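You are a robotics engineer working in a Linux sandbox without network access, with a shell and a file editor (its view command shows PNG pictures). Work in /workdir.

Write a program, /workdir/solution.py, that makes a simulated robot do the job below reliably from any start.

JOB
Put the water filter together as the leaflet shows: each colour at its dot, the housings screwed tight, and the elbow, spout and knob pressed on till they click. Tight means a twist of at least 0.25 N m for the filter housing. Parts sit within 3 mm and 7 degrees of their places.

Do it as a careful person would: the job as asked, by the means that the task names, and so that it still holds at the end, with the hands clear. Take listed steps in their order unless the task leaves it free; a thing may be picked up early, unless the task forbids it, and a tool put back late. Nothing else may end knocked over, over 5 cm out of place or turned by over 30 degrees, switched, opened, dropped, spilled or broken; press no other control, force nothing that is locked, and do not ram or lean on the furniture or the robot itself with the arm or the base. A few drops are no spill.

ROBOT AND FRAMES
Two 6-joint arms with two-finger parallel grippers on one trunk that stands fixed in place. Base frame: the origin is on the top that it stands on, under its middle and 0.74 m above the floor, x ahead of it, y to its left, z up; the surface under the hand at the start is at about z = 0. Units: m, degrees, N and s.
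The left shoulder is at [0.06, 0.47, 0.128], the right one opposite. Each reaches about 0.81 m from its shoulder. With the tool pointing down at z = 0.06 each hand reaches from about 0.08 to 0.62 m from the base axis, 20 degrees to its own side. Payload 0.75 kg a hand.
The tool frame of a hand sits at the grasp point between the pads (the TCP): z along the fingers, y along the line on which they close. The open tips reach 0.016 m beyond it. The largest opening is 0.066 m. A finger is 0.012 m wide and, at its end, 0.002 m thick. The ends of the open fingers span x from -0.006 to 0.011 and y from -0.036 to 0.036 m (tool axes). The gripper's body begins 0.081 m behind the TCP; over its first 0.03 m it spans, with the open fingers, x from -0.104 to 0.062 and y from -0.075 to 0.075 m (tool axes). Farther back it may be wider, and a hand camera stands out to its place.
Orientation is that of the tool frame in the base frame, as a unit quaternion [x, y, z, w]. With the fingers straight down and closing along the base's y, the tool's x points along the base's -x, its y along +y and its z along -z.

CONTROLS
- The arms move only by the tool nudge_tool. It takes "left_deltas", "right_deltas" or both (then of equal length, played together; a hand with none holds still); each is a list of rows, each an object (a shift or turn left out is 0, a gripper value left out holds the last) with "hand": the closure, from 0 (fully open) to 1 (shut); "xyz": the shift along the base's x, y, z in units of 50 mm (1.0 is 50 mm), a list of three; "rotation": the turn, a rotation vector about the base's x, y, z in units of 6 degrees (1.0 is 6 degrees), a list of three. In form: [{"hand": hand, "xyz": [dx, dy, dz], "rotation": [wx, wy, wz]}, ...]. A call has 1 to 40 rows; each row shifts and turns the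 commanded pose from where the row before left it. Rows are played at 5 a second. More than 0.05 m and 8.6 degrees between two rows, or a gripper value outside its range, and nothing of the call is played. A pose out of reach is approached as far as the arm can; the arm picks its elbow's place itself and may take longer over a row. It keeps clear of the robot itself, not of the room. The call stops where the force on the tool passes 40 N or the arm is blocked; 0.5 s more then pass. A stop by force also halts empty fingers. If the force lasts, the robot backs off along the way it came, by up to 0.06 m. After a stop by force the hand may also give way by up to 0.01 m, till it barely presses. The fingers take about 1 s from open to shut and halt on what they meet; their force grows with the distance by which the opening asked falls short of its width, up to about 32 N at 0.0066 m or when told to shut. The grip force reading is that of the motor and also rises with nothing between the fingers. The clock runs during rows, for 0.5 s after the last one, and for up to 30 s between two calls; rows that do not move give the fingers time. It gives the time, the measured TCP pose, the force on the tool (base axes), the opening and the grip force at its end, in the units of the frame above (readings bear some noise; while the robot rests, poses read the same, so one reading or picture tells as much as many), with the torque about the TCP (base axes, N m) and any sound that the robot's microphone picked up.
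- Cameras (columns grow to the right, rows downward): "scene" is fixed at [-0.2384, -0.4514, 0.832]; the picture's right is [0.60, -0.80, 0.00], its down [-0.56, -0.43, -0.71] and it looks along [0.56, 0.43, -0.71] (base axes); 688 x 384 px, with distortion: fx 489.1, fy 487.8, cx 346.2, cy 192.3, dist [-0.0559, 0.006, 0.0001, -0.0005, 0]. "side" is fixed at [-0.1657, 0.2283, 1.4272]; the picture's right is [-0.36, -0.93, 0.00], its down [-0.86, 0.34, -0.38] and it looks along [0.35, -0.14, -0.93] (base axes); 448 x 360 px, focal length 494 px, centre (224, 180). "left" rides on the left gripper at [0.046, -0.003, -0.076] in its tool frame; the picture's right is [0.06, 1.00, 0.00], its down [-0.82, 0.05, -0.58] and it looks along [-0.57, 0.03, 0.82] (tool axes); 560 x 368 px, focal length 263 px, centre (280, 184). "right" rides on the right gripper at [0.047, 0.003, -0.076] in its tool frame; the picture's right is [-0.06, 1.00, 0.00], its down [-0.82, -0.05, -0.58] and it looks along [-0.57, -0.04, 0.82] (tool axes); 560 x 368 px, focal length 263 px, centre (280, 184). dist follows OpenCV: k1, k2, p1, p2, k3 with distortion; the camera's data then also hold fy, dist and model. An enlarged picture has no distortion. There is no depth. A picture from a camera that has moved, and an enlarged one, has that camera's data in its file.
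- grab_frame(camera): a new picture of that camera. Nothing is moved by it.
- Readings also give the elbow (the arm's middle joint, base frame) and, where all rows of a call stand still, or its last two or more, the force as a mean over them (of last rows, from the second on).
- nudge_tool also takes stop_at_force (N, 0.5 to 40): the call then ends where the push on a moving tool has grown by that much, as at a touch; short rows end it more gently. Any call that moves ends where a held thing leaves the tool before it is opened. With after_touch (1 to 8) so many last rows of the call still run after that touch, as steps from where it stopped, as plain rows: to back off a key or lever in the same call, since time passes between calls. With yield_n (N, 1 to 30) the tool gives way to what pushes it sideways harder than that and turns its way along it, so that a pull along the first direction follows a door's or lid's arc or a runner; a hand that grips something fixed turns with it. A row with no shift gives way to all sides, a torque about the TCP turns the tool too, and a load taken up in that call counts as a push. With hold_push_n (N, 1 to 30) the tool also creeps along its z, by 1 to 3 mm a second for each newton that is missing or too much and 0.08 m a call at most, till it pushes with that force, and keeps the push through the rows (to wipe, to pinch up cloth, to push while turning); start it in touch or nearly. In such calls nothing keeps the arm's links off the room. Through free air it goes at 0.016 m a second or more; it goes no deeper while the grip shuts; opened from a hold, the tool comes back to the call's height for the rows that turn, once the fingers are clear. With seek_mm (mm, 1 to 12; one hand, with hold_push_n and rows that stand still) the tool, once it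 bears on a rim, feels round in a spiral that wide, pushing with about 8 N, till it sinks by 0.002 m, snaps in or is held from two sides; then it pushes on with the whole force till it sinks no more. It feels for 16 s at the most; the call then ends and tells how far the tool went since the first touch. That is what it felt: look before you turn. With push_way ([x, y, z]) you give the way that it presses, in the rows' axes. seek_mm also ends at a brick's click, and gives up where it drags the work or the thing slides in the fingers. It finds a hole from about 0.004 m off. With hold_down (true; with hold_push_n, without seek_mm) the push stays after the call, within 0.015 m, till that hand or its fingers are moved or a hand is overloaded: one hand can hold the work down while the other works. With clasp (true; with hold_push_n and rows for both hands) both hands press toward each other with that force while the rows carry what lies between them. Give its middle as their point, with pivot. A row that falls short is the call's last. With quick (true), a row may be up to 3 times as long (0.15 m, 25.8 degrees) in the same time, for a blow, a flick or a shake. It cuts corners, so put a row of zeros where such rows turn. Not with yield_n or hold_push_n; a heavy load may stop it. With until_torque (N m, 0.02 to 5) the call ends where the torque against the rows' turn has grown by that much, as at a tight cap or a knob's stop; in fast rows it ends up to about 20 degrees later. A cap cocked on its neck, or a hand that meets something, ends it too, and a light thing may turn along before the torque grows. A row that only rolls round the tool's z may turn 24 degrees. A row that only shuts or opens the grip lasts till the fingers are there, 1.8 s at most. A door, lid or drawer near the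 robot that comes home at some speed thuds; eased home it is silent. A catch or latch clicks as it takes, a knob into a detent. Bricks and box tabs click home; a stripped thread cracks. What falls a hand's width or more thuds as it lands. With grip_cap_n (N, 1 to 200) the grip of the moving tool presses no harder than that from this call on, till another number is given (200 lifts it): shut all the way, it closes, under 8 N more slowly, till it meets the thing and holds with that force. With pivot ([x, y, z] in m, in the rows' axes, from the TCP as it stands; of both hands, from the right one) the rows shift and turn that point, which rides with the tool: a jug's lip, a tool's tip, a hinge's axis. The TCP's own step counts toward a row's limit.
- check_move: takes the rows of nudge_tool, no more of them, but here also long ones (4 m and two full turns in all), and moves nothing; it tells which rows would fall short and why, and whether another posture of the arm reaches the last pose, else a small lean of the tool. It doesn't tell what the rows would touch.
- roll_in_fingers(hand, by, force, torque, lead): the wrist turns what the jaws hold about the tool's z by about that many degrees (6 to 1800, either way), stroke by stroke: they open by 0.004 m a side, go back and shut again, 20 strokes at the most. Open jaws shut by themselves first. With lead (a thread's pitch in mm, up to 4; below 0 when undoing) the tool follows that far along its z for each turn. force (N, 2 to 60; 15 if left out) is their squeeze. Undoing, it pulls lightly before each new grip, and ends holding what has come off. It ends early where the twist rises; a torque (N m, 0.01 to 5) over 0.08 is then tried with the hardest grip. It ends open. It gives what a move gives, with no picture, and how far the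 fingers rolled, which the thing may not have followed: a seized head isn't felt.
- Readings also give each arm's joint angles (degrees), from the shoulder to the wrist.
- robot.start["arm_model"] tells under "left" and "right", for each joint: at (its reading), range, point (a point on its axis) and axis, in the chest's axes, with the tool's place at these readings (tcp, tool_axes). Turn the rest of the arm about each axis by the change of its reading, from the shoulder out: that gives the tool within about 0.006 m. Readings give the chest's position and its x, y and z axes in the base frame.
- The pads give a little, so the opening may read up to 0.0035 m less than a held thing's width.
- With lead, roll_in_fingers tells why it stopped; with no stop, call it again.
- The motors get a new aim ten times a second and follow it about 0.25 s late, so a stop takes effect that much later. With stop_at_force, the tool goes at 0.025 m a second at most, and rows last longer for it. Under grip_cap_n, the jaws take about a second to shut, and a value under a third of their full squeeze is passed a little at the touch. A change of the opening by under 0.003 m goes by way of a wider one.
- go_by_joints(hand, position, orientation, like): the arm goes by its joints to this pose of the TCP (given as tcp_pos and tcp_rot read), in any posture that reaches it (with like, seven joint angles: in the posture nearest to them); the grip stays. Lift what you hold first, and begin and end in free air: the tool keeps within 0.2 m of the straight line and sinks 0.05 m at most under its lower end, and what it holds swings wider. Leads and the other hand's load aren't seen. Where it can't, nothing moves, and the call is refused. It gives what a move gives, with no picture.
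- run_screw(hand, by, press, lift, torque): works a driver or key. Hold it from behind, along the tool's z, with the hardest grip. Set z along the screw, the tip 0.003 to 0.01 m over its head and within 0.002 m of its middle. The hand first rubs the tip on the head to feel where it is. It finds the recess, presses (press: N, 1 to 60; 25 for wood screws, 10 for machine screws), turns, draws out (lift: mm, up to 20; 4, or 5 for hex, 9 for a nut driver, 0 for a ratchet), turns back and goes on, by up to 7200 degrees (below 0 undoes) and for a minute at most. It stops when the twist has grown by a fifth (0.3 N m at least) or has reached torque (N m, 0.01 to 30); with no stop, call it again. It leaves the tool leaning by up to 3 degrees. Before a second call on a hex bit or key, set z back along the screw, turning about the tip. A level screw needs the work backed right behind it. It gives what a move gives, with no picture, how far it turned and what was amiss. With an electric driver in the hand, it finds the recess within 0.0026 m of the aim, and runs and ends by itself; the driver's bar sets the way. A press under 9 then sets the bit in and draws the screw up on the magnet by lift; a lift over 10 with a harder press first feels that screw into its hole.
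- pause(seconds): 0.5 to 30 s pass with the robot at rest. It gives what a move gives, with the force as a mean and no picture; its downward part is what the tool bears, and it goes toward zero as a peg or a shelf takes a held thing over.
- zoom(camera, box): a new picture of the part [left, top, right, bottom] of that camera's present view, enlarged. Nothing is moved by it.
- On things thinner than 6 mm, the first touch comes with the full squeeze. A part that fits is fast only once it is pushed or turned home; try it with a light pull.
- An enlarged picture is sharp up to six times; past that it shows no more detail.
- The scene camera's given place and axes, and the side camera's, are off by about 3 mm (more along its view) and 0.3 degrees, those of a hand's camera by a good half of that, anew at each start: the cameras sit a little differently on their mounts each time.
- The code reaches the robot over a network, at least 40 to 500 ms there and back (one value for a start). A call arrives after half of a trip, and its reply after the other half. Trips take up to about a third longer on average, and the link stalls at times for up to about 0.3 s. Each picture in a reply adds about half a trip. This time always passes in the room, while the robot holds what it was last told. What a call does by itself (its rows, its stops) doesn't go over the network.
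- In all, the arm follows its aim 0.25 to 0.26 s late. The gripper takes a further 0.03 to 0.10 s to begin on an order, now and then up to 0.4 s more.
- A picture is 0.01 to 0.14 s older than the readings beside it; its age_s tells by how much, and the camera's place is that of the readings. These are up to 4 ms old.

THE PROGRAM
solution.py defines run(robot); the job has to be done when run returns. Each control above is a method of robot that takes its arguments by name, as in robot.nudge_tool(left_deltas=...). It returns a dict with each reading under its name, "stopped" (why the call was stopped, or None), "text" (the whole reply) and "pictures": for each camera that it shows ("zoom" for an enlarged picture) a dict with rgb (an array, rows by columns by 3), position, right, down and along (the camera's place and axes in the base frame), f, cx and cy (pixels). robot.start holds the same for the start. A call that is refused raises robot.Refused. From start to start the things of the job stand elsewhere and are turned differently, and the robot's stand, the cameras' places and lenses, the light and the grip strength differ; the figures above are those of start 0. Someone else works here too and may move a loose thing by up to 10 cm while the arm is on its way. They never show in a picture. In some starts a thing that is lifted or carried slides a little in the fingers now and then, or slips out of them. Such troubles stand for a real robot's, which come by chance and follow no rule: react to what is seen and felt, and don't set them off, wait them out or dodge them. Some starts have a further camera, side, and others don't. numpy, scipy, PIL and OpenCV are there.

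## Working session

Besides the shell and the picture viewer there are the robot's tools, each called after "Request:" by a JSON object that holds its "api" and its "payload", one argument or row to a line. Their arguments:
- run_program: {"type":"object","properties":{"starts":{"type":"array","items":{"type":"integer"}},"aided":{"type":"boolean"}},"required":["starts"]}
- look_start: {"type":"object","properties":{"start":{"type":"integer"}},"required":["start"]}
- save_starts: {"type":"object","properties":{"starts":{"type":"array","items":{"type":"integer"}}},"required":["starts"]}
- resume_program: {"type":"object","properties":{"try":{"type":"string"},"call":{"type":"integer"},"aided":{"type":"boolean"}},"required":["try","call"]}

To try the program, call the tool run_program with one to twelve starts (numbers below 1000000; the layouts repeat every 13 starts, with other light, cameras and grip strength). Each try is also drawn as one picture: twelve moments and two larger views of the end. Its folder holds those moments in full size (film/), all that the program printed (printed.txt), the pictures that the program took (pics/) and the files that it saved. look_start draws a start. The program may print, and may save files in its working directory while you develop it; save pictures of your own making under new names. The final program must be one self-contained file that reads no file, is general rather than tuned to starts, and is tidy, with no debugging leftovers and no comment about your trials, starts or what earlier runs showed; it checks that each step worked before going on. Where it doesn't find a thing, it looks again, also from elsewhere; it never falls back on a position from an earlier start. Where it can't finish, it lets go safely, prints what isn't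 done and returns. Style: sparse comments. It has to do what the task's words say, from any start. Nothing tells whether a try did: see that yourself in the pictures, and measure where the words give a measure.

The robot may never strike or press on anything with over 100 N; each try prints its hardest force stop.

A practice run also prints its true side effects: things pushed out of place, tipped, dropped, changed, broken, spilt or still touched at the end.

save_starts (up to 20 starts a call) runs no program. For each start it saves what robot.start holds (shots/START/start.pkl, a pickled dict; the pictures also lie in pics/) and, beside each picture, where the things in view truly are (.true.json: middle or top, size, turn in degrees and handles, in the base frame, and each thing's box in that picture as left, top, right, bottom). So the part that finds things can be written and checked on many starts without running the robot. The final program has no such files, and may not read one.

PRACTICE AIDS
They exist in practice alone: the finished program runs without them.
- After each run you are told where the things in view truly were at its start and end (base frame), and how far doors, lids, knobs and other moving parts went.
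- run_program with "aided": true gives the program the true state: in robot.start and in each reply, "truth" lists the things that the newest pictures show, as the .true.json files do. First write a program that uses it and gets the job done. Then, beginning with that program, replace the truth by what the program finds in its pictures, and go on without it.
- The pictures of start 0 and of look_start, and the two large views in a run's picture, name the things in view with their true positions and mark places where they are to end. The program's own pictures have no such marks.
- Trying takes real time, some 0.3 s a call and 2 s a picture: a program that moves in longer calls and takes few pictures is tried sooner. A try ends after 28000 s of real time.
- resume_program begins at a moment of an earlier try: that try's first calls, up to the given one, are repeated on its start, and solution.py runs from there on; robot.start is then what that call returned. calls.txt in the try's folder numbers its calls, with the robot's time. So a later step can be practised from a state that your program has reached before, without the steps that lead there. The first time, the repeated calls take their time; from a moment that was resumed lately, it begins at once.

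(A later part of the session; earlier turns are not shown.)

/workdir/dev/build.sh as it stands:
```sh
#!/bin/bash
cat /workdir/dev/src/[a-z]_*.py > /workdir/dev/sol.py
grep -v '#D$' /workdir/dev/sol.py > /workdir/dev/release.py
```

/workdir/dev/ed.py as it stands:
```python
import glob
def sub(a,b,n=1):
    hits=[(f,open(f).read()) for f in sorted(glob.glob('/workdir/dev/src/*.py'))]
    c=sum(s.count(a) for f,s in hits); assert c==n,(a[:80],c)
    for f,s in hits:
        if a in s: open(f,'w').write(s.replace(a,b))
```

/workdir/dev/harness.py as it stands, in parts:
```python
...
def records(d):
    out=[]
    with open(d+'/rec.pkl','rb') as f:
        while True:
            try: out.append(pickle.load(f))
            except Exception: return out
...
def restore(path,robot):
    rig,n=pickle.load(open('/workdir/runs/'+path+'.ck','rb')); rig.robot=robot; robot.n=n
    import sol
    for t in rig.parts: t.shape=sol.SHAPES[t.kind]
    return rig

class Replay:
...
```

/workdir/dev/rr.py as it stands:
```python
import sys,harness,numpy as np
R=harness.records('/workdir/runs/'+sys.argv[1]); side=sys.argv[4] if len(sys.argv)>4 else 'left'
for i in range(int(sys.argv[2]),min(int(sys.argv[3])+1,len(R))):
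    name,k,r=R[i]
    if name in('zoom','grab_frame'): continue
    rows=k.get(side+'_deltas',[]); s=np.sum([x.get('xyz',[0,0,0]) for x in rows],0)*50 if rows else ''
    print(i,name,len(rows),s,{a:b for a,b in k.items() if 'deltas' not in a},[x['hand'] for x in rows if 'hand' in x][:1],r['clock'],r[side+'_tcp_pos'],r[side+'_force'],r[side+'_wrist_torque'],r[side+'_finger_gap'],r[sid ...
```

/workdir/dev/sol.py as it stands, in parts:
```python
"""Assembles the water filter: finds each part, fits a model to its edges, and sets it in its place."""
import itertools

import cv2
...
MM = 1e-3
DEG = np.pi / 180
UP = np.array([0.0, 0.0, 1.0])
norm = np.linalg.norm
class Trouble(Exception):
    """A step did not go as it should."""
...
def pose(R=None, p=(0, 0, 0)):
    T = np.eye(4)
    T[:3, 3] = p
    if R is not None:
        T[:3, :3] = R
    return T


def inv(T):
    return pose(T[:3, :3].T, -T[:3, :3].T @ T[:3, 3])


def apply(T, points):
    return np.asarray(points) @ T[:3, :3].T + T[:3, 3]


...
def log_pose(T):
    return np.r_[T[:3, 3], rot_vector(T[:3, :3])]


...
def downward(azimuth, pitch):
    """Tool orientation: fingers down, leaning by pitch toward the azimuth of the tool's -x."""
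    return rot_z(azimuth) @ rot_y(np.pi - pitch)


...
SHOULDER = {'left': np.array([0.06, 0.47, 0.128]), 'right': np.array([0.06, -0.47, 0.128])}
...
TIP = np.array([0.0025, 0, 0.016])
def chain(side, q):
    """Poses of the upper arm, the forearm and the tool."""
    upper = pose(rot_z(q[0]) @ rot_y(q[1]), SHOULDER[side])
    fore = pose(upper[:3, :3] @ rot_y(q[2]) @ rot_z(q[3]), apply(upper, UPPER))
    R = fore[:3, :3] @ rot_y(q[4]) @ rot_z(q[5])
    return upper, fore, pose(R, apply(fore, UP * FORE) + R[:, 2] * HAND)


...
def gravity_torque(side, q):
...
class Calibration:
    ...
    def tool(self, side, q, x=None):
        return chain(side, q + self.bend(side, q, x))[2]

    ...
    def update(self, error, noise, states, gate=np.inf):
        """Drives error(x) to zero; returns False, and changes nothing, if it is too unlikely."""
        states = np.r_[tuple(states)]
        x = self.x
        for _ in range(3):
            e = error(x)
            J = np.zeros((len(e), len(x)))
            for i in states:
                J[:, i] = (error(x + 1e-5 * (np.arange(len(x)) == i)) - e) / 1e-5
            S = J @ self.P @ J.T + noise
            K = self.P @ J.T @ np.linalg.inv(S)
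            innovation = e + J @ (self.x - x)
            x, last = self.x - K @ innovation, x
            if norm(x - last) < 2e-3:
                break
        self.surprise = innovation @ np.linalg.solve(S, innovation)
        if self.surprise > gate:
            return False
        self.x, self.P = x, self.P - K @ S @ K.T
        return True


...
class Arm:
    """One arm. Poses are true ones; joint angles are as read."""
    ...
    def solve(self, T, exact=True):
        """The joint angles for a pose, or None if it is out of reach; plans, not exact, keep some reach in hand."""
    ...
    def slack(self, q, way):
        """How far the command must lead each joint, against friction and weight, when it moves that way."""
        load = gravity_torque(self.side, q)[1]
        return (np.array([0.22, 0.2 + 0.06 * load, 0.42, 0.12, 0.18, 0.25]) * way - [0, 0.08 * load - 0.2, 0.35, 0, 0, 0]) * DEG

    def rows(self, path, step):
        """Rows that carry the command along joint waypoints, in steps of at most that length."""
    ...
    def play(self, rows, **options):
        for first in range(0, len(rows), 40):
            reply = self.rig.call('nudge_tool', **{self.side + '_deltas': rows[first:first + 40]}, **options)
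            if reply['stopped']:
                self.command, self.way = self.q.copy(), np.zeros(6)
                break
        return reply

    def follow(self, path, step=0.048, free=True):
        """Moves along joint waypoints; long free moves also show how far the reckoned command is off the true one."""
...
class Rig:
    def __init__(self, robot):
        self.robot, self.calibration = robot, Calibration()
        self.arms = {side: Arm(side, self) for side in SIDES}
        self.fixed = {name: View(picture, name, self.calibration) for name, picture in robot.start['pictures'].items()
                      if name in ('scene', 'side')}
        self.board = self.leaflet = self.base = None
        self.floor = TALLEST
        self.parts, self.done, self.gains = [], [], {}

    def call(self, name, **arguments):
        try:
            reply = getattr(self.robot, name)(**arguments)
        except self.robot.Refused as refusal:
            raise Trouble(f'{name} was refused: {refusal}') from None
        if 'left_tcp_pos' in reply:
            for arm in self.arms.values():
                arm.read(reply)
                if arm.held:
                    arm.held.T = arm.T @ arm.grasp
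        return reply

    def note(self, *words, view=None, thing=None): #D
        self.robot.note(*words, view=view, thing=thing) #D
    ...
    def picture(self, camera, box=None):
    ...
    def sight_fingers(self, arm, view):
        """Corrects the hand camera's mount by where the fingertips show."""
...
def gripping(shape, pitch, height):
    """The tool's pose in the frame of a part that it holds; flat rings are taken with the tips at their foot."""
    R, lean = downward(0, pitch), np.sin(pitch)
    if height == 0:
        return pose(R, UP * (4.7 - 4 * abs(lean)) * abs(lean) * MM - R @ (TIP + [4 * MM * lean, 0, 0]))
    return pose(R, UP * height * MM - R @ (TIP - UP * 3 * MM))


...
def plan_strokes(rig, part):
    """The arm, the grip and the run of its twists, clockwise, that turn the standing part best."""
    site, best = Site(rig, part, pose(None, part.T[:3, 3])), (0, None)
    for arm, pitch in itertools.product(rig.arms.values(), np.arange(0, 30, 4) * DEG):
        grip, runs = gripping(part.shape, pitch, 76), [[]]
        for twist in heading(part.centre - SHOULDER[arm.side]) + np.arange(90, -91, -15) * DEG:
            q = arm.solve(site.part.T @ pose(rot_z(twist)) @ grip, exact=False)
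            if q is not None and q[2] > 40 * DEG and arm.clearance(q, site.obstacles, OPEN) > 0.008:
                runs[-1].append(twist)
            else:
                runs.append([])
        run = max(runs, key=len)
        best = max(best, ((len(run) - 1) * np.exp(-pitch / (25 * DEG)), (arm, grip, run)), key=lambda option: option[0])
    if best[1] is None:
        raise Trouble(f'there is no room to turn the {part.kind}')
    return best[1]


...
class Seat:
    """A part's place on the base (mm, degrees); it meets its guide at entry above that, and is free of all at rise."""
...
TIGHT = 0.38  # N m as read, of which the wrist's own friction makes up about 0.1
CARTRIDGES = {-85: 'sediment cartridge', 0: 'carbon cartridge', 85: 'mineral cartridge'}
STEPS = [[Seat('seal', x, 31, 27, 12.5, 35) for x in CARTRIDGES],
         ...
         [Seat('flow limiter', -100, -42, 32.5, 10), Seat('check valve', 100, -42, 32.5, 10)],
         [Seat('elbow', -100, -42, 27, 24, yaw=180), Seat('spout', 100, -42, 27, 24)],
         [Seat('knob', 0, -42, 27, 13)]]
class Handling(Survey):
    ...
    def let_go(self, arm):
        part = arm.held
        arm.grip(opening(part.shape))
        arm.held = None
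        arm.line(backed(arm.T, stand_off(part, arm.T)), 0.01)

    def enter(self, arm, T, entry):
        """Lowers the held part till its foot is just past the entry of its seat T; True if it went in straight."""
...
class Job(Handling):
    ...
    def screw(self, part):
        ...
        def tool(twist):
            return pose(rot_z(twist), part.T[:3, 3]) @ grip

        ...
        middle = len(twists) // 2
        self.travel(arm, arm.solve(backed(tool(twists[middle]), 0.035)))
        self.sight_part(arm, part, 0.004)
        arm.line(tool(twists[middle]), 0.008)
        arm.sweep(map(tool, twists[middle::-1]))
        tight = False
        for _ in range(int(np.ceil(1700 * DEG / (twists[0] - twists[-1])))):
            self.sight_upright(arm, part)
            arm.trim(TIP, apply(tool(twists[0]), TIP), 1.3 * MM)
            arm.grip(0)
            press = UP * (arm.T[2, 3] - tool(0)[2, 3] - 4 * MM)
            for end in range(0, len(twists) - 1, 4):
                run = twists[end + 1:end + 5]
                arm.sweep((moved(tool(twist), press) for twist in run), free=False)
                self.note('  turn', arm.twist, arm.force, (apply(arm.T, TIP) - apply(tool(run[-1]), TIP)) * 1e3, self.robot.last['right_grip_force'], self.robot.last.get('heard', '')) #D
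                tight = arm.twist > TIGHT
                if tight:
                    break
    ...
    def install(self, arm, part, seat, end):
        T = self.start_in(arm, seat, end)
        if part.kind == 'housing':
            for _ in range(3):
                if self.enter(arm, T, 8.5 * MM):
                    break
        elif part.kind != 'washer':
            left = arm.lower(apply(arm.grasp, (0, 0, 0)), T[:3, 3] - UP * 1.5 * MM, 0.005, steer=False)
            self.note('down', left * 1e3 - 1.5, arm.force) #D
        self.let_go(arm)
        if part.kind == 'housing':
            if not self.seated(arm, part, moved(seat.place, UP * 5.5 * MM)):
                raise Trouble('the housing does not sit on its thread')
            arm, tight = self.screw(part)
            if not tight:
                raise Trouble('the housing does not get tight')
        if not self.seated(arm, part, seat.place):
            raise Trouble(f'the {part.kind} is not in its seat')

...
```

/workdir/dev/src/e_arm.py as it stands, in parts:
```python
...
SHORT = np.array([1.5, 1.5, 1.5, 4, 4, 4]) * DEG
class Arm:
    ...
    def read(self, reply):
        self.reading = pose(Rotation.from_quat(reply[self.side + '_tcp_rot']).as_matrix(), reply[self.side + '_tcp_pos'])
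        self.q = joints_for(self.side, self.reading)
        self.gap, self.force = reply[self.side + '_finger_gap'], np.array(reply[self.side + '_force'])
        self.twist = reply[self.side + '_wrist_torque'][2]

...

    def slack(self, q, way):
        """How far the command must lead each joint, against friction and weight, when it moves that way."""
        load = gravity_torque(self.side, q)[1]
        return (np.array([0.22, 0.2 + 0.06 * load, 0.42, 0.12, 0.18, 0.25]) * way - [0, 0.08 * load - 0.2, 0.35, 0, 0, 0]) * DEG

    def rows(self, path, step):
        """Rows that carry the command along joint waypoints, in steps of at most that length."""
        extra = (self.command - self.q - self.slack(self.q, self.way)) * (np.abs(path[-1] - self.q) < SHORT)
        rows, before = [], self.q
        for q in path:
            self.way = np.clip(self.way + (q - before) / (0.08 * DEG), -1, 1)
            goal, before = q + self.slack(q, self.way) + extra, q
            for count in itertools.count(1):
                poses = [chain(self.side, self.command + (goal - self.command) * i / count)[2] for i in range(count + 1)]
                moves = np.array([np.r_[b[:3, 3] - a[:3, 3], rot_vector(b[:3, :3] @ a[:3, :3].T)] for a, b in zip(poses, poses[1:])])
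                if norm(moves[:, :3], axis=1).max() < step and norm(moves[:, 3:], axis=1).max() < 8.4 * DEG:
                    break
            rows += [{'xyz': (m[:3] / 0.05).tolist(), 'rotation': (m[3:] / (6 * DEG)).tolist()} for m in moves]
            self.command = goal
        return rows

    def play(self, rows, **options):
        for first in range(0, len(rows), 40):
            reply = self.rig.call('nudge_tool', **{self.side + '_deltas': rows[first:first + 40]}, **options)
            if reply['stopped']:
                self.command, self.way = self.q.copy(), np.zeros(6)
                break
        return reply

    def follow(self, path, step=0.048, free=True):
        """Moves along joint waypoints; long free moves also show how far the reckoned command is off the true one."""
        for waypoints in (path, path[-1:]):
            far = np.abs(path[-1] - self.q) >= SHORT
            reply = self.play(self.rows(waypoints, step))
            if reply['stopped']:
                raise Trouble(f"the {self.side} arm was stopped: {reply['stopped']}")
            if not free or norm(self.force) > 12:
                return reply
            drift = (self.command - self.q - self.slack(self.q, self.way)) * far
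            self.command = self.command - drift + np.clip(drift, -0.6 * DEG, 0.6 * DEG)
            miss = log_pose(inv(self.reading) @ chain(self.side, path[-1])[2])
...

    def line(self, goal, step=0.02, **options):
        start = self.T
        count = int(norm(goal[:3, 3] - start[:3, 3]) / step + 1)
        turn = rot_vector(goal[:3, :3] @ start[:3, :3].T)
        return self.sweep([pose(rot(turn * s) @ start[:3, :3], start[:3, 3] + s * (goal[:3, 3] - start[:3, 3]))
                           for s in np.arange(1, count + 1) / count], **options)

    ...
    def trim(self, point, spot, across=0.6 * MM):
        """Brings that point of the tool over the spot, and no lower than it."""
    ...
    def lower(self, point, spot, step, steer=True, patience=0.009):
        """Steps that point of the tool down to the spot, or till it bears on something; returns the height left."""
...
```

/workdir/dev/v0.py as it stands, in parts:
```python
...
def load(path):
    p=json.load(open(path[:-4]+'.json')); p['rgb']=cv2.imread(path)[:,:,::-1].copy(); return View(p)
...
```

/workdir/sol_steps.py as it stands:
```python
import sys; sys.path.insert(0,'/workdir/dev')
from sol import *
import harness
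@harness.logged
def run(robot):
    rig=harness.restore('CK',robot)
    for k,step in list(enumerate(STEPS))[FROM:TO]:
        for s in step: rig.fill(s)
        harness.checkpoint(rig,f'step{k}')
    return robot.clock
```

```bash
cd /workdir/dev; python rr.py 029_start1 489 500 right | cut -c1-330; python - <<'E'
import harness,numpy as np
R=harness.records('/workdir/runs/029_start1')
for n,k,r in R[-4:]: print(r.get('right_joint angles'),r.get('left_joint angles'),r['text'][-200:] if 'reach' in r['text'] else '')
E
```

```text
490 nudge_tool 1 [-1.578 -4.907 -0.542] {} [] 1128.5 [0.4417, -0.0647, 0.1439] [-3.9, -3.1, -1.8] [0.07, -0.02, -0.04] 0.066 0.1 None {}
491 nudge_tool 1 [-3.322  0.749  0.008] {} [] 1129.4 [0.4392, -0.0655, 0.1448] [-2.7, -1.7, -0.5] [-0.04, 0.01, -0.04] 0.066 0.0 None {}
492 nudge_tool 1 [-0.552  1.009  0.091] {} [] 1130.2 [0.4388, -0.0651, 0.1448] [-1.2, -0.7, -0.2] [-0.01, -0.02, -0.02] 0.066 0.2 None {}
493 nudge_tool 1 [0 0 0] {} [1.0] 1131.8 [0.4381, -0.0647, 0.1451] [-7.0, -4.8, 0.2] [0.12, -0.17, -0.05] 0.0525 23.1 None {}
494 nudge_tool 8 [-2.232 -0.03   3.579] {} [] 1133.4 [0.4359, -0.066, 0.1506] [-5.0, -3.2, -1.5] [0.0, -0.04, -0.05] 0.0002 0.0 stopped in row 6 (right hand): the held thing left the tool; the commanded pose is now the measured one {'stopped in row 6 (right hand)': 'the held thing left the tool; the commanded pose is now the mea
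495 nudge_tool 1 [0 0 0] {} [0.0] 1135.0 [0.4359, -0.0663, 0.1516] [-4.7, -4.8, -1.6] [0.05, 0.01, -0.05] 0.066 0.1 None {}
496 nudge_tool 1 [ 0.642  1.38  35.757] {} [] 1135.8 [0.4373, -0.0644, 0.1861] [-4.9, -4.8, -2.0] [0.0, -0.05, 0.04] 0.066 0.1 None {}
497 nudge_tool 12 [-85.235  -8.098  73.   ] {} [] 1138.8 [0.359, -0.069, 0.2545] [3.4, 4.7, 3.2] [-0.02, 0.07, 0.03] 0.066 0.1 None {}
499 nudge_tool 11 [ 92.575 -84.099  -3.571] {} [] 1141.8 [0.4486, -0.1543, 0.2506] [5.0, 4.2, 2.1] [0.0, 0.0, -0.07] 0.066 0.1 None {}
500 nudge_tool 1 [ 2.666  6.582 20.4  ] {} [] 1142.6 [0.447, -0.1487, 0.2767] [-3.6, -3.1, -3.3] [-0.01, -0.03, -0.05] 0.066 0.0 None {}
[59.0, 28.1, 0.0, 45.9, -14.7, 101.1, 54.9] [-0.3, -8.2, 0.0, 84.0, 0.0, 100.2, -0.1] 
None None 
[38.8, 22.5, 0.0, 55.1, 0.7, 91.5, -50.5] [-0.3, -8.2, 0.0, 84.0, 0.0, 100.2, -0.1] 
[38.3, 23.4, 0.0, 48.8, 3.4, 95.2, -51.3] [-0.3, -8.2, 0.0, 84.0, 0.0, 100.2, -0.1] 
```

```bash
cd /workdir; cat > solution.py <<'E'
import sys; sys.path.insert(0,'/workdir/dev')
from sol import *
import harness,pickle
@harness.logged
def run(robot):
    rig=Job(robot); g=np.random.default_rng(1); out=[]
    def sync(arm,q):
        T=chain(arm.side,q)[2]
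        r=rig.call('go_by_joints',hand=arm.side,position=T[:3,3].tolist(),orientation=Rotation.from_matrix(T[:3,:3]).as_quat().tolist(),like=np.insert(q/DEG,2,0).tolist())
        arm.command=q.copy(); arm.way=np.zeros(6)
        rig.note('sync',(arm.command-arm.q)/DEG,r['stopped'],[k for k in r if not k.startswith(('left','right','chest'))]); out.append((arm.side,'sync',arm.command.copy(),arm.q.copy(),arm.way.copy()))
    for arm in rig.arms.values():
        s=np.sign(SHOULDER[arm.side][1])
        for block in range(3):
            sync(arm,arm.q.copy())
            for i in range(16):
                while True:
                    r,a,z=g.uniform(.25,.6),-s*g.uniform(10,60)*DEG,g.uniform(.17,.24)
                    p=SHOULDER[arm.side]*[1,1,0]+[r*np.cos(a),r*np.sin(a),z]
                    q=arm.solve(pose(downward(a+g.normal()*.3,g.uniform(0,.4)),p),exact=False)
                    if q is not None and p[0]<.42 and s*p[1]>.08 and q[2]>36*DEG: break
                arm.play(arm.rows([q],.048)); out.append((arm.side,'long',arm.command.copy(),arm.q.copy(),arm.way.copy()))
                if i%4==0:
                    for k in range(3):
                        arm.play([{'xyz':[0,0,0]}]); out.append((arm.side,'rest',arm.command.copy(),arm.q.copy(),arm.way.copy()))
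        arm.follow([np.array([0,-8,85,0,100,0])*DEG])
    pickle.dump(out,open('lag.pkl','wb'))
    return robot.clock,robot.last['right_grip_force']
E
```

```text
(no output)
```

Request:
{"api": "run_program", "payload": {
  "starts": [2,7]
}}

```text
start 2: the program ran to its end; ended at 242 s after 176 calls; force stops 0; side effects: none; picture: runs/030_start2/film.png
truly, at the start (base frame, m): filter base middle [0.388, 0.036, 0.043], turned -95.0 degrees; housing seal middle [0.413, 0.385, 0.015], turned -175.0 degrees; cartridge washer middle [0.083, 0.054, 0.003], turned 156.0 degrees; sediment cartridge middle [0.382, 0.221, 0.043], turned 101.0 degrees; cartridge cap middle [0.149, -0.063, 0.013], turned -21.0 degrees; housing seal middle [0.04, 0.314, 0.003], turned 167.0 degrees; cartridge washer middle [0.274, 0.145, 0.015], turned 22.0 degrees; carbon cartridge middle [0.463, 0.318, 0.043], turned 96.0 degrees; cartridge cap middle [0.232, -0.441, 0.006], turned -150.0 degrees; housing seal middle [0.201, 0.278, 0.015], turned 4.0 degrees; mineral cartridge middle [0.258, 0.442, 0.031], turned 89.0 degrees; cartridge cap middle [0.159, -0.337, 0.015], turned -155.0 degrees; flow limiter middle [0.277, -0.071, 0.021], turned -144.0 degrees; check valve middle [0.371, -0.143, 0.021], turned -82.0 degrees; filter housing middle [0.264, -0.186, 0.057], turned 18.0 degrees; filter housing middle [0.419, -0.245, 0.057], turned 4.0 degrees
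truly, at the end (base frame, m): filter base middle [0.388, 0.036, 0.043], turned -95.0 degrees; housing seal middle [0.413, 0.385, 0.015], turned -175.0 degrees; cartridge washer middle [0.083, 0.054, 0.003], turned 156.0 degrees; sediment cartridge middle [0.382, 0.221, 0.043], turned 101.0 degrees; cartridge cap middle [0.149, -0.063, 0.013], turned -21.0 degrees; housing seal middle [0.04, 0.314, 0.003], turned 167.0 degrees; cartridge washer middle [0.274, 0.145, 0.015], turned 22.0 degrees; carbon cartridge middle [0.463, 0.318, 0.043], turned 96.0 degrees; cartridge cap middle [0.232, -0.441, 0.006], turned -150.0 degrees; housing seal middle [0.201, 0.278, 0.015], turned 4.0 degrees; cartridge washer middle [0.209, 0.36, 0.015], turned 121.0 degrees; mineral cartridge middle [0.258, 0.442, 0.031], turned 89.0 degrees; cartridge cap middle [0.159, -0.337, 0.015], turned -155.0 degrees; flow limiter middle [0.277, -0.071, 0.021], turned -144.0 degrees; check valve middle [0.371, -0.143, 0.021], turned -82.0 degrees; filter housing middle [0.264, -0.186, 0.057], turned 18.0 degrees
(242.3, 0.0) cpu 1

start 7: the program ran to its end; ended at 210 s after 176 calls; force stops 0; side effects: none; picture: runs/030_start7/film.png
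truly, at the start (base frame, m): filter base middle [0.384, 0.12, 0.043], turned -99.0 degrees; housing seal middle [0.248, 0.177, 0.015], turned -5.0 degrees; cartridge washer middle [0.157, -0.106, 0.003], turned 145.0 degrees; sediment cartridge middle [0.461, 0.374, 0.043], turned -176.0 degrees; cartridge cap middle [0.249, 0.069, 0.018], turned 160.0 degrees; housing seal middle [0.318, 0.469, 0.003], turned -10.0 degrees; cartridge washer middle [0.208, 0.407, 0.011], turned 40.0 degrees; carbon cartridge middle [0.491, 0.464, 0.031], turned -53.0 degrees; cartridge cap middle [0.374, -0.416, 0.006], turned 16.0 degrees; housing seal middle [0.52, 0.298, 0.013], turned 175.0 degrees; cartridge washer middle [0.607, 0.324, 0.003], turned 88.0 degrees; mineral cartridge middle [0.236, 0.329, 0.043], turned -33.0 degrees; cartridge cap middle [0.269, -0.238, 0.018], turned -107.0 degrees; flow limiter middle [0.311, 0.376, 0.021], turned 152.0 degrees; check valve middle [0.158, -0.224, 0.007], turned -56.0 degrees; filter housing middle [0.476, -0.175, 0.057], turned 93.0 degrees
truly, at the end (base frame, m): filter base middle [0.384, 0.12, 0.043], turned -99.0 degrees; housing seal middle [0.248, 0.177, 0.015], turned -5.0 degrees; cartridge washer middle [0.157, -0.106, 0.003], turned 145.0 degrees; sediment cartridge middle [0.461, 0.374, 0.043], turned -176.0 degrees; cartridge cap middle [0.249, 0.069, 0.018], turned 160.0 degrees; housing seal middle [0.318, 0.469, 0.003], turned -10.0 degrees; cartridge washer middle [0.208, 0.407, 0.011], turned 40.0 degrees; carbon cartridge middle [0.491, 0.464, 0.031], turned -53.0 degrees; cartridge cap middle [0.374, -0.416, 0.006], turned 16.0 degrees; housing seal middle [0.52, 0.298, 0.013], turned 175.0 degrees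; cartridge washer middle [0.607, 0.324, 0.003], turned 88.0 degrees; mineral cartridge middle [0.236, 0.329, 0.043], turned -33.0 degrees; cartridge cap middle [0.269, -0.238, 0.018], turned -107.0 degrees; flow limiter middle [0.311, 0.376, 0.021], turned 152.0 degrees; filter housing middle [0.476, -0.175, 0.057], turned 93.0 degrees; filter housing middle [0.396, -0.241, 0.057], turned -77.0 degrees
(209.9, 0.1) cpu 1
```

```bash
cd /workdir/dev; cat ../runs/030_start2/out.txt | cut -c1-200; cat > t21.py <<'E'
from sol import *
import pickle
np.set_printoptions(suppress=True,linewidth=200,precision=2)
for run in ('030_start2','030_start7'):
    D=pickle.load(open(f'/workdir/runs/{run}/lag.pkl','rb'))
    blocks=[];
    for i,(side,kind,c,q,w) in enumerate(D):
        if kind=='sync': blocks.append([])
        blocks[-1].append((side,kind,c,q,w,D[i-1][3]))
    for b in blocks:
        side=b[0][0]
        E=np.array([log_pose(pose(chain(side,c)[2][:3,:3]@chain(side,q+Arm.slack(type('A',(),{'side':side}),q,w))[2][:3,:3].T,chain(side,c)[2][:3,3]-chain(side,q+Arm.slack(type('A',(),{'side':side}),q,w))[2][:3,3])) for _,k,c,q,w,p in b if k=='long'])
        J=np.array([(c-q-Arm.slack(type('A',(),{'side':side}),q,w))/DEG for _,k,c,q,w,p in b if k=='long'])
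        R=np.array([(q-p)/DEG for _,k,c,q,w,p in b if k=='rest'])
        print(run,side,'xyz',E[:,:3].mean(0)*1e3,E[:,:3].std(0)*1e3,'J',J.mean(0),J.std(0),'rest',np.sqrt((R**2).mean(0)))
E
python t21.py
```

```text
1@1 sync [0.,-0.4,-0.9,0.,0.3,0.] None ['stopped', 'text', 'clock', 'pictures']
30@42 sync [0.,-0.2,-0.3,0.,-0.1,0.] None ['stopped', 'text', 'clock', 'pictures']
59@81 sync [0.,-0.4,0.,-0.1,-0.1,0.1] None ['stopped', 'text', 'clock', 'pictures']
89@119 sync [-0.1,-0.2,-0.1,0.1,-0.1,-0.] None ['stopped', 'text', 'clock', 'pictures']
118@159 sync [0.,-0.3,-0.,-0.,0.,0.] None ['stopped', 'text', 'clock', 'pictures']
147@200 sync [-0.,-0.3,0.,-0.,-0.1,0.1] None ['stopped', 'text', 'clock', 'pictures']
030_start2 left xyz [ 0.08 -0.08  4.29] [1.19 1.36 2.39] J [-0.04 -0.57 -0.06 -0.   -0.15 -0.01] [0.28 0.2  0.36 0.19 0.28 0.43] rest [0.02 0.1  0.16 0.06 0.09 0.21]
030_start2 left xyz [ 0.31 -0.9   4.44] [1.25 1.37 1.81] J [-0.07 -0.46 -0.31 -0.01 -0.02 -0.12] [0.22 0.23 0.44 0.16 0.31 0.34] rest [0.08 0.1  0.13 0.1  0.11 0.16]
030_start2 left xyz [ 0.81 -0.44  4.83] [1.1  1.23 1.88] J [ 0.01 -0.47 -0.26  0.08 -0.15  0.02] [0.22 0.16 0.29 0.15 0.18 0.36] rest [0.04 0.06 0.12 0.07 0.11 0.07]
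030_start2 right xyz [ 0.79 -0.4   4.75] [0.88 0.76 1.69] J [-0.1  -0.5  -0.25 -0.01 -0.06 -0.13] [0.14 0.23 0.29 0.15 0.23 0.21] rest [0.03 0.11 0.12 0.07 0.11 0.12]
030_start2 right xyz [0.49 0.27 4.08] [1.35 1.15 1.32] J [-0.01 -0.43 -0.27 -0.04 -0.07 -0.06] [0.25 0.26 0.32 0.17 0.31 0.36] rest [0.03 0.12 0.16 0.03 0.12 0.03]
030_start2 right xyz [-0.13  0.49  5.08] [1.07 1.56 1.31] J [ 0.12 -0.52 -0.32 -0.13  0.05  0.09] [0.27 0.2  0.33 0.17 0.27 0.22] rest [0.08 0.11 0.1  0.1  0.11 0.11]
030_start7 left xyz [-0.24 -0.75  4.78] [1.87 1.57 2.77] J [-0.12 -0.51 -0.25  0.05 -0.02 -0.13] [0.32 0.44 0.63 0.19 0.41 0.39] rest [0.03 0.07 0.15 0.07 0.1  0.06]
030_start7 left xyz [ 1.38 -0.97  5.31] [1.87 1.52 1.35] J [ 0.08 -0.31 -0.61 -0.01  0.1   0.04] [0.34 0.35 0.41 0.17 0.23 0.44] rest [0.03 0.13 0.17 0.05 0.17 0.07]
030_start7 left xyz [-0.09 -0.64  5.75] [1.66 1.58 1.85] J [-0.15 -0.6  -0.3   0.14  0.06 -0.19] [0.23 0.35 0.48 0.23 0.2  0.31] rest [0.05 0.09 0.16 0.1  0.13 0.1 ]
030_start7 right xyz [1.32 0.19 4.93] [1.68 1.21 1.7 ] J [-0.14 -0.33 -0.48  0.09  0.07 -0.18] [0.26 0.27 0.37 0.15 0.27 0.33] rest [0.05 0.06 0.08 0.11 0.08 0.11]
030_start7 right xyz [-0.21 -0.01  3.73] [1.31 1.29 1.99] J [ 0.05 -0.58 -0.02 -0.05 -0.18  0.06] [0.3  0.22 0.38 0.18 0.26 0.37] rest [0.04 0.06 0.06 0.05 0.07 0.07]
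030_start7 right xyz [-0.48  0.13  4.12] [1.37 1.78 2.76] J [-0.   -0.64 -0.    0.04 -0.21  0.06] [0.24 0.23 0.57 0.23 0.36 0.3 ] rest [0.03 0.12 0.17 0.13 0.19 0.12]
```

```bash
cd /workdir
cat > solution.py <<'E'
import sys; sys.path.insert(0,'/workdir/dev')
from sol import *
import harness,pickle
@harness.logged
def run(robot):
    rig=Job(robot); arm=rig.arms['left']
    def go(q,tag):
        T=chain(arm.side,q)[2]; q0=arm.q.copy(); c0=arm.command.copy(); p=arm.reading[:3,3].copy()
        r=rig.call('go_by_joints',hand=arm.side,position=T[:3,3].tolist(),orientation=Rotation.from_matrix(T[:3,:3]).as_quat().tolist(),like=np.insert(q/DEG,2,0).tolist())
        arm.command=q.copy()
        print(tag,f"{r['clock']:.1f}",*[f'{a:5.2f}{b:6.2f}{c:6.2f} |' for a,b,c in zip((q-c0)/DEG,(arm.q-q0)/DEG,(q-arm.q)/DEG)],np.round((arm.reading[:3,3]-p)*1e3,1))
    q=np.array([-50,25,48,0,95,0])*DEG
    go(q,'far ')
    for i in range(4): go(q,'same')
    for i in range(7): q=q+np.array([0,.3,0,0,0,0])*DEG; go(q,'sh  ')
    for i in range(5): q=q+np.array([0,0,0,0,.2,0])*DEG; go(q,'wr  ')
    for i in range(4): q=q+np.array([0,0,0,.2,0,0])*DEG; go(q,'fo  ')
    for i in range(3): q=q+np.array([5,-3,6,0,-5,0])*DEG*(-1)**i; go(q,'mid ')
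    return robot.clock
E
```

```text
(no output)
```

Request:
{"api": "resume_program", "payload": {
  "try": "030_start2",
  "call": 1
}}

```text
start 2: the program ran to its end; ended at 1 s after 0 calls; force stops 0; side effects: none; picture: runs/031_start2/film.png
truly, at the start (base frame, m): filter base middle [0.388, 0.036, 0.043], turned -95.0 degrees; housing seal middle [0.413, 0.385, 0.015], turned -175.0 degrees; cartridge washer middle [0.083, 0.054, 0.003], turned 156.0 degrees; sediment cartridge middle [0.382, 0.221, 0.043], turned 101.0 degrees; cartridge cap middle [0.149, -0.063, 0.013], turned -21.0 degrees; housing seal middle [0.04, 0.314, 0.003], turned 167.0 degrees; cartridge washer middle [0.274, 0.145, 0.015], turned 22.0 degrees; carbon cartridge middle [0.463, 0.318, 0.043], turned 96.0 degrees; cartridge cap middle [0.232, -0.441, 0.006], turned -150.0 degrees; housing seal middle [0.201, 0.278, 0.015], turned 4.0 degrees; mineral cartridge middle [0.258, 0.442, 0.031], turned 89.0 degrees; cartridge cap middle [0.159, -0.337, 0.015], turned -155.0 degrees; flow limiter middle [0.277, -0.071, 0.021], turned -144.0 degrees; check valve middle [0.371, -0.143, 0.021], turned -82.0 degrees; filter housing middle [0.264, -0.186, 0.057], turned 18.0 degrees; filter housing middle [0.419, -0.245, 0.057], turned 4.0 degrees
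truly, at the end (base frame, m): filter base middle [0.388, 0.036, 0.043], turned -95.0 degrees; housing seal middle [0.413, 0.385, 0.015], turned -175.0 degrees; cartridge washer middle [0.083, 0.054, 0.003], turned 156.0 degrees; sediment cartridge middle [0.382, 0.221, 0.043], turned 101.0 degrees; cartridge cap middle [0.149, -0.063, 0.013], turned -21.0 degrees; housing seal middle [0.04, 0.314, 0.003], turned 167.0 degrees; cartridge washer middle [0.274, 0.145, 0.015], turned 22.0 degrees; carbon cartridge middle [0.463, 0.318, 0.043], turned 96.0 degrees; cartridge cap middle [0.232, -0.441, 0.006], turned -150.0 degrees; housing seal middle [0.201, 0.278, 0.015], turned 4.0 degrees; mineral cartridge middle [0.258, 0.442, 0.031], turned 89.0 degrees; cartridge cap middle [0.159, -0.337, 0.015], turned -155.0 degrees; flow limiter middle [0.277, -0.071, 0.021], turned -144.0 degrees; check valve middle [0.371, -0.143, 0.021], turned -82.0 degrees; filter housing middle [0.264, -0.186, 0.057], turned 18.0 degrees; filter housing middle [0.419, -0.245, 0.057], turned 4.0 degrees
call last):
  File "/workdir/dev/harness.py", line 39, in run
    try: res=main(Rec(robot))
             ~~~~^^^^^^^^^^^^
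  File "solution.py", line 6, in run
    rig=Job(robot); arm=rig.arms['left']
  File "/workdir/dev/sol.py", line 930, in __init__
    self.arms = {side: Arm(side, self) for side in SIDES}
                       ~~~^^^^^^^^^^^^
  File "/workdir/dev/sol.py", line 749, in __init__
    self.mount = inv(self.reading) @ View(rig.robot.start['pictures'][side], side, rig.calibration).given
                                          ~~~~~~~~~~~~~~~~~~~~~~~~~~~^^^^^^
KeyError: 'left'
 cpu 0
```

```bash
cd /workdir; sed -i "s#    rig=Job(robot); arm#    robot.start['pictures']=pickle.load(open('/workdir/shots/2/start.pkl','rb'))['pictures']; rig=Job(robot); arm#" solution.py; ls shots/2/start.pkl; cd dev; cat > t22.py <<'E'
from sol import *
import pickle
np.set_printoptions(suppress=True,linewidth=200,precision=3)
D=[d for run in ('030_start2','030_start7') for d in pickle.load(open(f'/workdir/runs/{run}/lag.pkl','rb')) if d[1]=='long']
L=np.array([(c-q)/DEG for s,_,c,q,w in D]); W=np.array([w for *_,w in D]); G=np.array([gravity_torque(s,q) for s,_,c,q,w in D])
for j in range(6):
    ok=np.abs(W[:,j])>.99
    A=np.c_[W[:,j],W[:,j]*np.abs(G[:,j]),np.ones(len(L)),G[:,j]][ok]
    if j in(0,3,5): A=A[:,[0,2]]
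    x=np.linalg.lstsq(A,L[ok,j],rcond=None)[0]; print(j,x,(A@x-L[ok,j]).std(),G[:,j].min(),G[:,j].max())
E
python t22.py
```

```text
shots/2/start.pkl
0 [ 0.284 -0.031] 0.26572881118133285 0.0 0.0
1 [ 0.171  0.088  0.013 -0.151] 0.27122514454219987 1.8564478136100533 7.944337923877849
2 [ 2.032 -0.34  -2.061  0.347] 0.4043477763357381 3.9641169705674026 4.359954792957334
3 [0.181 0.012] 0.1858717607708281 -0.2592744146505733 0.2679867536137438
4 [ 0.317 -0.471  0.037 -0.44 ] 0.29348295756013837 0.09808653697352729 0.3948771433457394
5 [ 0.346 -0.053] 0.34445763267034724 -0.001544380015003783 0.0010900650021894015
```

Request:
{"api": "resume_program", "payload": {
  "try": "030_start2",
  "call": 1
}}

```text
start 2: the program ran to its end; ended at 25 s after 24 calls; force stops 0; side effects: none; picture: runs/032_start2/film.png
truly, at the start (base frame, m): filter base middle [0.388, 0.036, 0.043], turned -95.0 degrees; housing seal middle [0.413, 0.385, 0.015], turned -175.0 degrees; cartridge washer middle [0.083, 0.054, 0.003], turned 156.0 degrees; sediment cartridge middle [0.382, 0.221, 0.043], turned 101.0 degrees; cartridge cap middle [0.149, -0.063, 0.013], turned -21.0 degrees; housing seal middle [0.04, 0.314, 0.003], turned 167.0 degrees; cartridge washer middle [0.274, 0.145, 0.015], turned 22.0 degrees; carbon cartridge middle [0.463, 0.318, 0.043], turned 96.0 degrees; cartridge cap middle [0.232, -0.441, 0.006], turned -150.0 degrees; housing seal middle [0.201, 0.278, 0.015], turned 4.0 degrees; mineral cartridge middle [0.258, 0.442, 0.031], turned 89.0 degrees; cartridge cap middle [0.159, -0.337, 0.015], turned -155.0 degrees; flow limiter middle [0.277, -0.071, 0.021], turned -144.0 degrees; check valve middle [0.371, -0.143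, 0.021], turned -82.0 degrees; filter housing middle [0.264, -0.186, 0.057], turned 18.0 degrees; filter housing middle [0.419, -0.245, 0.057], turned 4.0 degrees
truly, at the end (base frame, m): filter base middle [0.388, 0.036, 0.043], turned -95.0 degrees; housing seal middle [0.413, 0.385, 0.015], turned -175.0 degrees; cartridge washer middle [0.083, 0.054, 0.003], turned 156.0 degrees; sediment cartridge middle [0.382, 0.221, 0.043], turned 101.0 degrees; cartridge cap middle [0.149, -0.063, 0.013], turned -21.0 degrees; housing seal middle [0.04, 0.314, 0.003], turned 167.0 degrees; cartridge washer middle [0.274, 0.145, 0.015], turned 22.0 degrees; carbon cartridge middle [0.463, 0.318, 0.043], turned 96.0 degrees; cartridge cap middle [0.232, -0.441, 0.006], turned -150.0 degrees; housing seal middle [0.201, 0.278, 0.015], turned 4.0 degrees; cartridge washer middle [0.209, 0.36, 0.015], turned 121.0 degrees; mineral cartridge middle [0.258, 0.442, 0.031], turned 89.0 degrees; cartridge cap middle [0.159, -0.337, 0.015], turned -155.0 degrees; flow limiter middle [0.277, -0.071, 0.021], turned -144.0 degrees; check valve middle [0.371, -0.143, 0.021], turned -82.0 degrees; filter housing middle [0.264, -0.186, 0.057], turned 18.0 degrees
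25.1 cpu 0
```

```bash
cd /workdir; cat runs/032_start2/out.txt
```

```text
far  2.7 13.79 13.56  0.23 | -17.68-15.76 -1.92 | 22.90 22.91 -0.01 | -0.05 -0.01 -0.04 | -19.63-19.32 -0.31 | 63.31 62.98  0.33 | [99.8 69.5 27.7]
same 3.6  0.00  0.02  0.21 |  0.00  0.00 -1.93 |  0.00 -0.04  0.04 |  0.00 -0.02 -0.02 |  0.00  0.05 -0.36 |  0.00  0.22  0.11 | [0.  0.1 0.2]
same 4.6  0.00  0.00  0.21 |  0.00  0.00 -1.93 |  0.00  0.10 -0.06 |  0.00 -0.00 -0.02 |  0.00 -0.10 -0.27 |  0.00  0.00  0.11 | [ 0.1 -0.1 -0.5]
same 5.5  0.00  0.01  0.20 |  0.00 -0.02 -1.91 |  0.00  0.01 -0.06 |  0.00 -0.00 -0.02 |  0.00  0.01 -0.28 |  0.00  0.01  0.10 | [0.  0.1 0.1]
same 6.5  0.00  0.03  0.17 |  0.00 -0.18 -1.73 |  0.00  0.29 -0.36 |  0.00 -0.06  0.04 |  0.00 -0.27 -0.01 |  0.00  0.02  0.08 | [0.  0.1 0.1]
sh   7.4  0.00 -0.05  0.23 |  0.30  0.05 -1.48 |  0.00  0.41 -0.77 |  0.00  0.06 -0.02 |  0.00 -0.31  0.30 |  0.00 -0.04  0.13 | [ 0.  -0.4 -2.6]
sh   8.4  0.00  0.04  0.19 |  0.30 -0.19 -0.99 |  0.00  0.21 -0.98 |  0.00 -0.00 -0.02 |  0.00  0.24  0.06 |  0.00  0.04  0.09 | [-0.8  1.5  0.4]
sh   9.4  0.00 -0.03  0.21 |  0.30  0.06 -0.75 |  0.00 -0.12 -0.86 |  0.00  0.11 -0.13 |  0.00  0.11 -0.05 |  0.00 -0.01  0.10 | [0.1 0.1 0.1]
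sh   10.3  0.00 -0.01  0.23 |  0.30 -0.04 -0.40 |  0.00  0.05 -0.91 |  0.00  0.04 -0.17 |  0.00 -0.37  0.32 |  0.00 -0.01  0.10 | [ 0.7 -0.8  0.3]
sh   11.3  0.00  0.02  0.21 |  0.30  0.04 -0.15 |  0.00 -0.02 -0.89 |  0.00 -0.21  0.04 |  0.00 -0.12  0.44 |  0.00 -0.02  0.12 | [-0.1 -0.8 -0.2]
sh   12.2  0.00  0.05  0.17 |  0.30  0.58 -0.43 |  0.00 -0.29 -0.60 |  0.00 -0.09  0.13 |  0.00  0.43  0.01 |  0.00  0.03  0.09 | [ 0.3 -0.2 -3.8]
sh   13.2  0.00  0.01  0.15 |  0.30  0.48 -0.61 |  0.00 -0.06 -0.53 |  0.00  0.01  0.12 |  0.00  0.09 -0.08 |  0.00  0.01  0.08 | [ 0.6 -0.5 -4. ]
wr   14.1  0.00 -0.05  0.20 |  0.00 -0.10 -0.51 |  0.00  0.40 -0.93 |  0.00  0.06  0.06 |  0.20 -0.15  0.27 |  0.00 -0.03  0.11 | [-0.5  0.3 -1.3]
wr   15.0  0.00  0.05  0.15 |  0.00  0.15 -0.66 |  0.00 -0.23 -0.70 |  0.00  0.06 -0.00 |  0.20  0.50 -0.03 |  0.00  0.01  0.10 | [-0.1  1.1 -0.3]
wr   16.0  0.00  0.01  0.14 |  0.00  0.02 -0.68 |  0.00 -0.03 -0.67 |  0.00 -0.00 -0.00 |  0.20  0.01  0.16 |  0.00  0.01  0.10 | [0.1 0.  0. ]
wr   16.9  0.00 -0.02  0.16 |  0.00  0.02 -0.70 |  0.00 -0.02 -0.65 |  0.00 -0.04  0.04 |  0.20  0.36 -0.00 |  0.00 -0.03  0.12 | [-1.   0.7 -0.2]
wr   17.9  0.00  0.00  0.16 |  0.00  0.00 -0.70 |  0.00  0.00 -0.65 |  0.00  0.00  0.04 |  0.20  0.00  0.20 |  0.00  0.00  0.12 | [0. 0. 0.]
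fo   18.9  0.00  0.02  0.15 |  0.00 -0.10 -0.60 |  0.00  0.16 -0.81 |  0.20  0.11  0.13 |  0.00  0.25 -0.05 |  0.00  0.03  0.09 | [-0.5  1.4 -0.1]
fo   20.0  0.00  0.00  0.15 |  0.00  0.00 -0.60 |  0.00  0.00 -0.81 |  0.20  0.00  0.33 |  0.00  0.00 -0.05 |  0.00  0.00  0.09 | [0. 0. 0.]
fo   20.9  0.00 -0.02  0.16 |  0.00  0.19 -0.79 |  0.00 -0.36 -0.44 |  0.20  0.51  0.02 |  0.00 -0.09  0.04 |  0.00  0.07  0.02 | [ 2.2 -0.1  0.4]
fo   21.9  0.00 -0.01  0.17 |  0.00 -0.08 -0.70 |  0.00  0.20 -0.65 |  0.20  0.16  0.06 |  0.00  0.08 -0.04 |  0.00  0.02 -0.00 | [-0.2  1.  -0.4]
mid  22.9  5.00  5.17  0.01 | -3.00 -1.63 -2.07 |  6.00  5.00  0.35 |  0.00 -0.01  0.07 | -5.00 -4.50 -0.54 |  0.00  0.01 -0.02 | [ 34.3  30.7 -11.3]
mid  24.0 -5.00 -4.90 -0.09 |  3.00  1.36 -0.43 | -6.00 -4.46 -1.19 |  0.00 -0.16  0.24 |  5.00  4.29  0.17 |  0.00  0.07 -0.08 | [-33.6 -28.8  10.8]
mid  25.1  5.00  4.91 -0.00 | -3.00 -1.46 -1.97 |  6.00  4.77  0.04 |  0.00  0.16  0.08 | -5.00 -4.50 -0.32 |  0.00 -0.06 -0.02 | [ 33.5  29.  -11.6]
```

```bash
cd /workdir/dev; cat > e.py <<'E'
from ed import sub
s=open('src/e_arm.py').read()
a=s.index('    def slack(self'); b=s.index('        rows, before = [], self.q')
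s=s[:a]+'''    def slack(self, q, way):
        """How far the command must lead each joint, against friction and weight, when it moves that way."""
        load = gravity_torque(self.side, q)[1]
        return (np.array([0.26, 0.17 + 0.085 * load, 0.55, 0.15, 0.2, 0.3]) * way - [0, 0.15 * load, 0.6, 0, 0.07, 0]) * DEG

    def sync(self):
        """Sets the command to where the arm is, as it is not known after a stop."""
        self.command, self.way = self.q + self.slack(self.q, 0), np.zeros(6)
        T = chain(self.side, self.command)[2]
        with contextlib.suppress(Trouble):
            self.rig.call('go_by_joints', hand=self.side, position=T[:3, 3].tolist(), like=np.insert(self.q / DEG, 2, 0).tolist(),
                          orientation=Rotation.from_matrix(T[:3, :3]).as_quat().tolist())

    def rows(self, path, step):
        """Rows that carry the command along joint waypoints, in steps of at most that length."""
        extra = (self.command - self.q - self.slack(self.q, self.way)) * (np.abs(path - self.q) < SHORT).all()
'''+s[b:]
a=s.index('    def play(self'); b=s.index('    def line(self')
s=s[:a]+'''    def play(self, rows, **options):
        for first in range(0, len(rows), 40):
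            reply = self.rig.call('nudge_tool', **{self.side + '_deltas': rows[first:first + 40]}, **options)
            if reply['stopped']:
                self.sync()
                raise Trouble(f"the {self.side} arm was stopped: {reply['stopped']}")

    def follow(self, path, step=0.048, free=True):
        """Moves along joint waypoints; in free air it must arrive."""
        for waypoints, limit in ((path, 0.009), (path[-1:], 0.015)):
            self.play(self.rows(waypoints, step))
            miss = log_pose(inv(self.reading) @ chain(self.side, path[-1])[2])
            if not free or (norm(miss[:3]) < limit and norm(miss[3:]) < 3 * DEG):
                return
            self.rig.note('ASTRAY', miss[:3] * 1e3, miss[3:] / DEG, self.force) #D
            self.sync()
        raise Trouble(f'the {self.side} arm falls short')

'''+s[b:]
open('src/e_arm.py','w').write(s)
sub('import itertools\n','import contextlib\nimport itertools\n')
sub('''        self.parts, self.done, self.gains = [], [], {}
''','''        self.parts, self.done, self.gains, self.sounds = [], [], {}, ''
''')
sub('''        if 'left_tcp_pos' in reply:
''','''        self.sounds += str(reply.get('heard', ''))
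        if 'heard' in reply: self.note('HEARD', reply['heard']) #D
        if 'left_tcp_pos' in reply:
''')
sub('''        for arm in self.arms.values():
            self.sight_fingers(arm, self.picture(arm.side))
''','''        for arm in self.arms.values():
            arm.sync()
            self.sight_fingers(arm, self.picture(arm.side))
''')
sub("gripping(part.shape, pitch, 76), [[]]","gripping(part.shape, pitch, 75), [[]]")
sub('''            arm.trim(TIP, apply(tool(twists[0]), TIP), 1.3 * MM)
''','''            arm.lower(TIP, apply(tool(twists[0]), TIP) + UP * 3 * MM, 0.005)
            arm.trim(TIP, apply(tool(twists[0]), TIP) - UP * 3 * MM, 1.5 * MM)
''')
sub('''            for _ in range(3):
                if self.enter(arm, T, 8.5 * MM):
                    break
''','''            self.enter(arm, T, 9 * MM)
''')
sub('''        self.let_go(arm)
        if part.kind == 'housing':
''','''        if part.kind in PRESSED:
            self.sounds = ''
            left = arm.lower(apply(arm.grasp, (0, 0, 0)), T[:3, 3] - UP * 4 * MM, 0.004, steer=False, patience=0.012)
            self.note('pressed', left * 1e3 - 4, arm.force, self.sounds) #D
        self.let_go(arm)
        if part.kind == 'housing':
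''')
sub("CARTRIDGES = {","PRESSED = ('elbow', 'spout', 'knob')\nCARTRIDGES = {")
sub("Seat('elbow', -100, -42, 27, 24, yaw=180), Seat('spout', 100, -42, 27, 24)","Seat('elbow', -100, -42, 27, 15.2, 24, 180), Seat('spout', 100, -42, 27, 15.2, 24)")
E
python e.py && ./build.sh && python -c "import sol"; python - <<'E'
s=open('harness.py').read()
s=s.replace("    return rig\n","    rig.__dict__.setdefault('sounds','')\n    for a in rig.arms.values(): a.read(robot.start); a.sync()\n    return rig\n")
open('harness.py','w').write(s)
E
cd ..; sed 's#CK#025_start1/step3#;s/FROM/4/;s/TO/6/' sol_steps.py > solution.py
```

```text
(no output)
```

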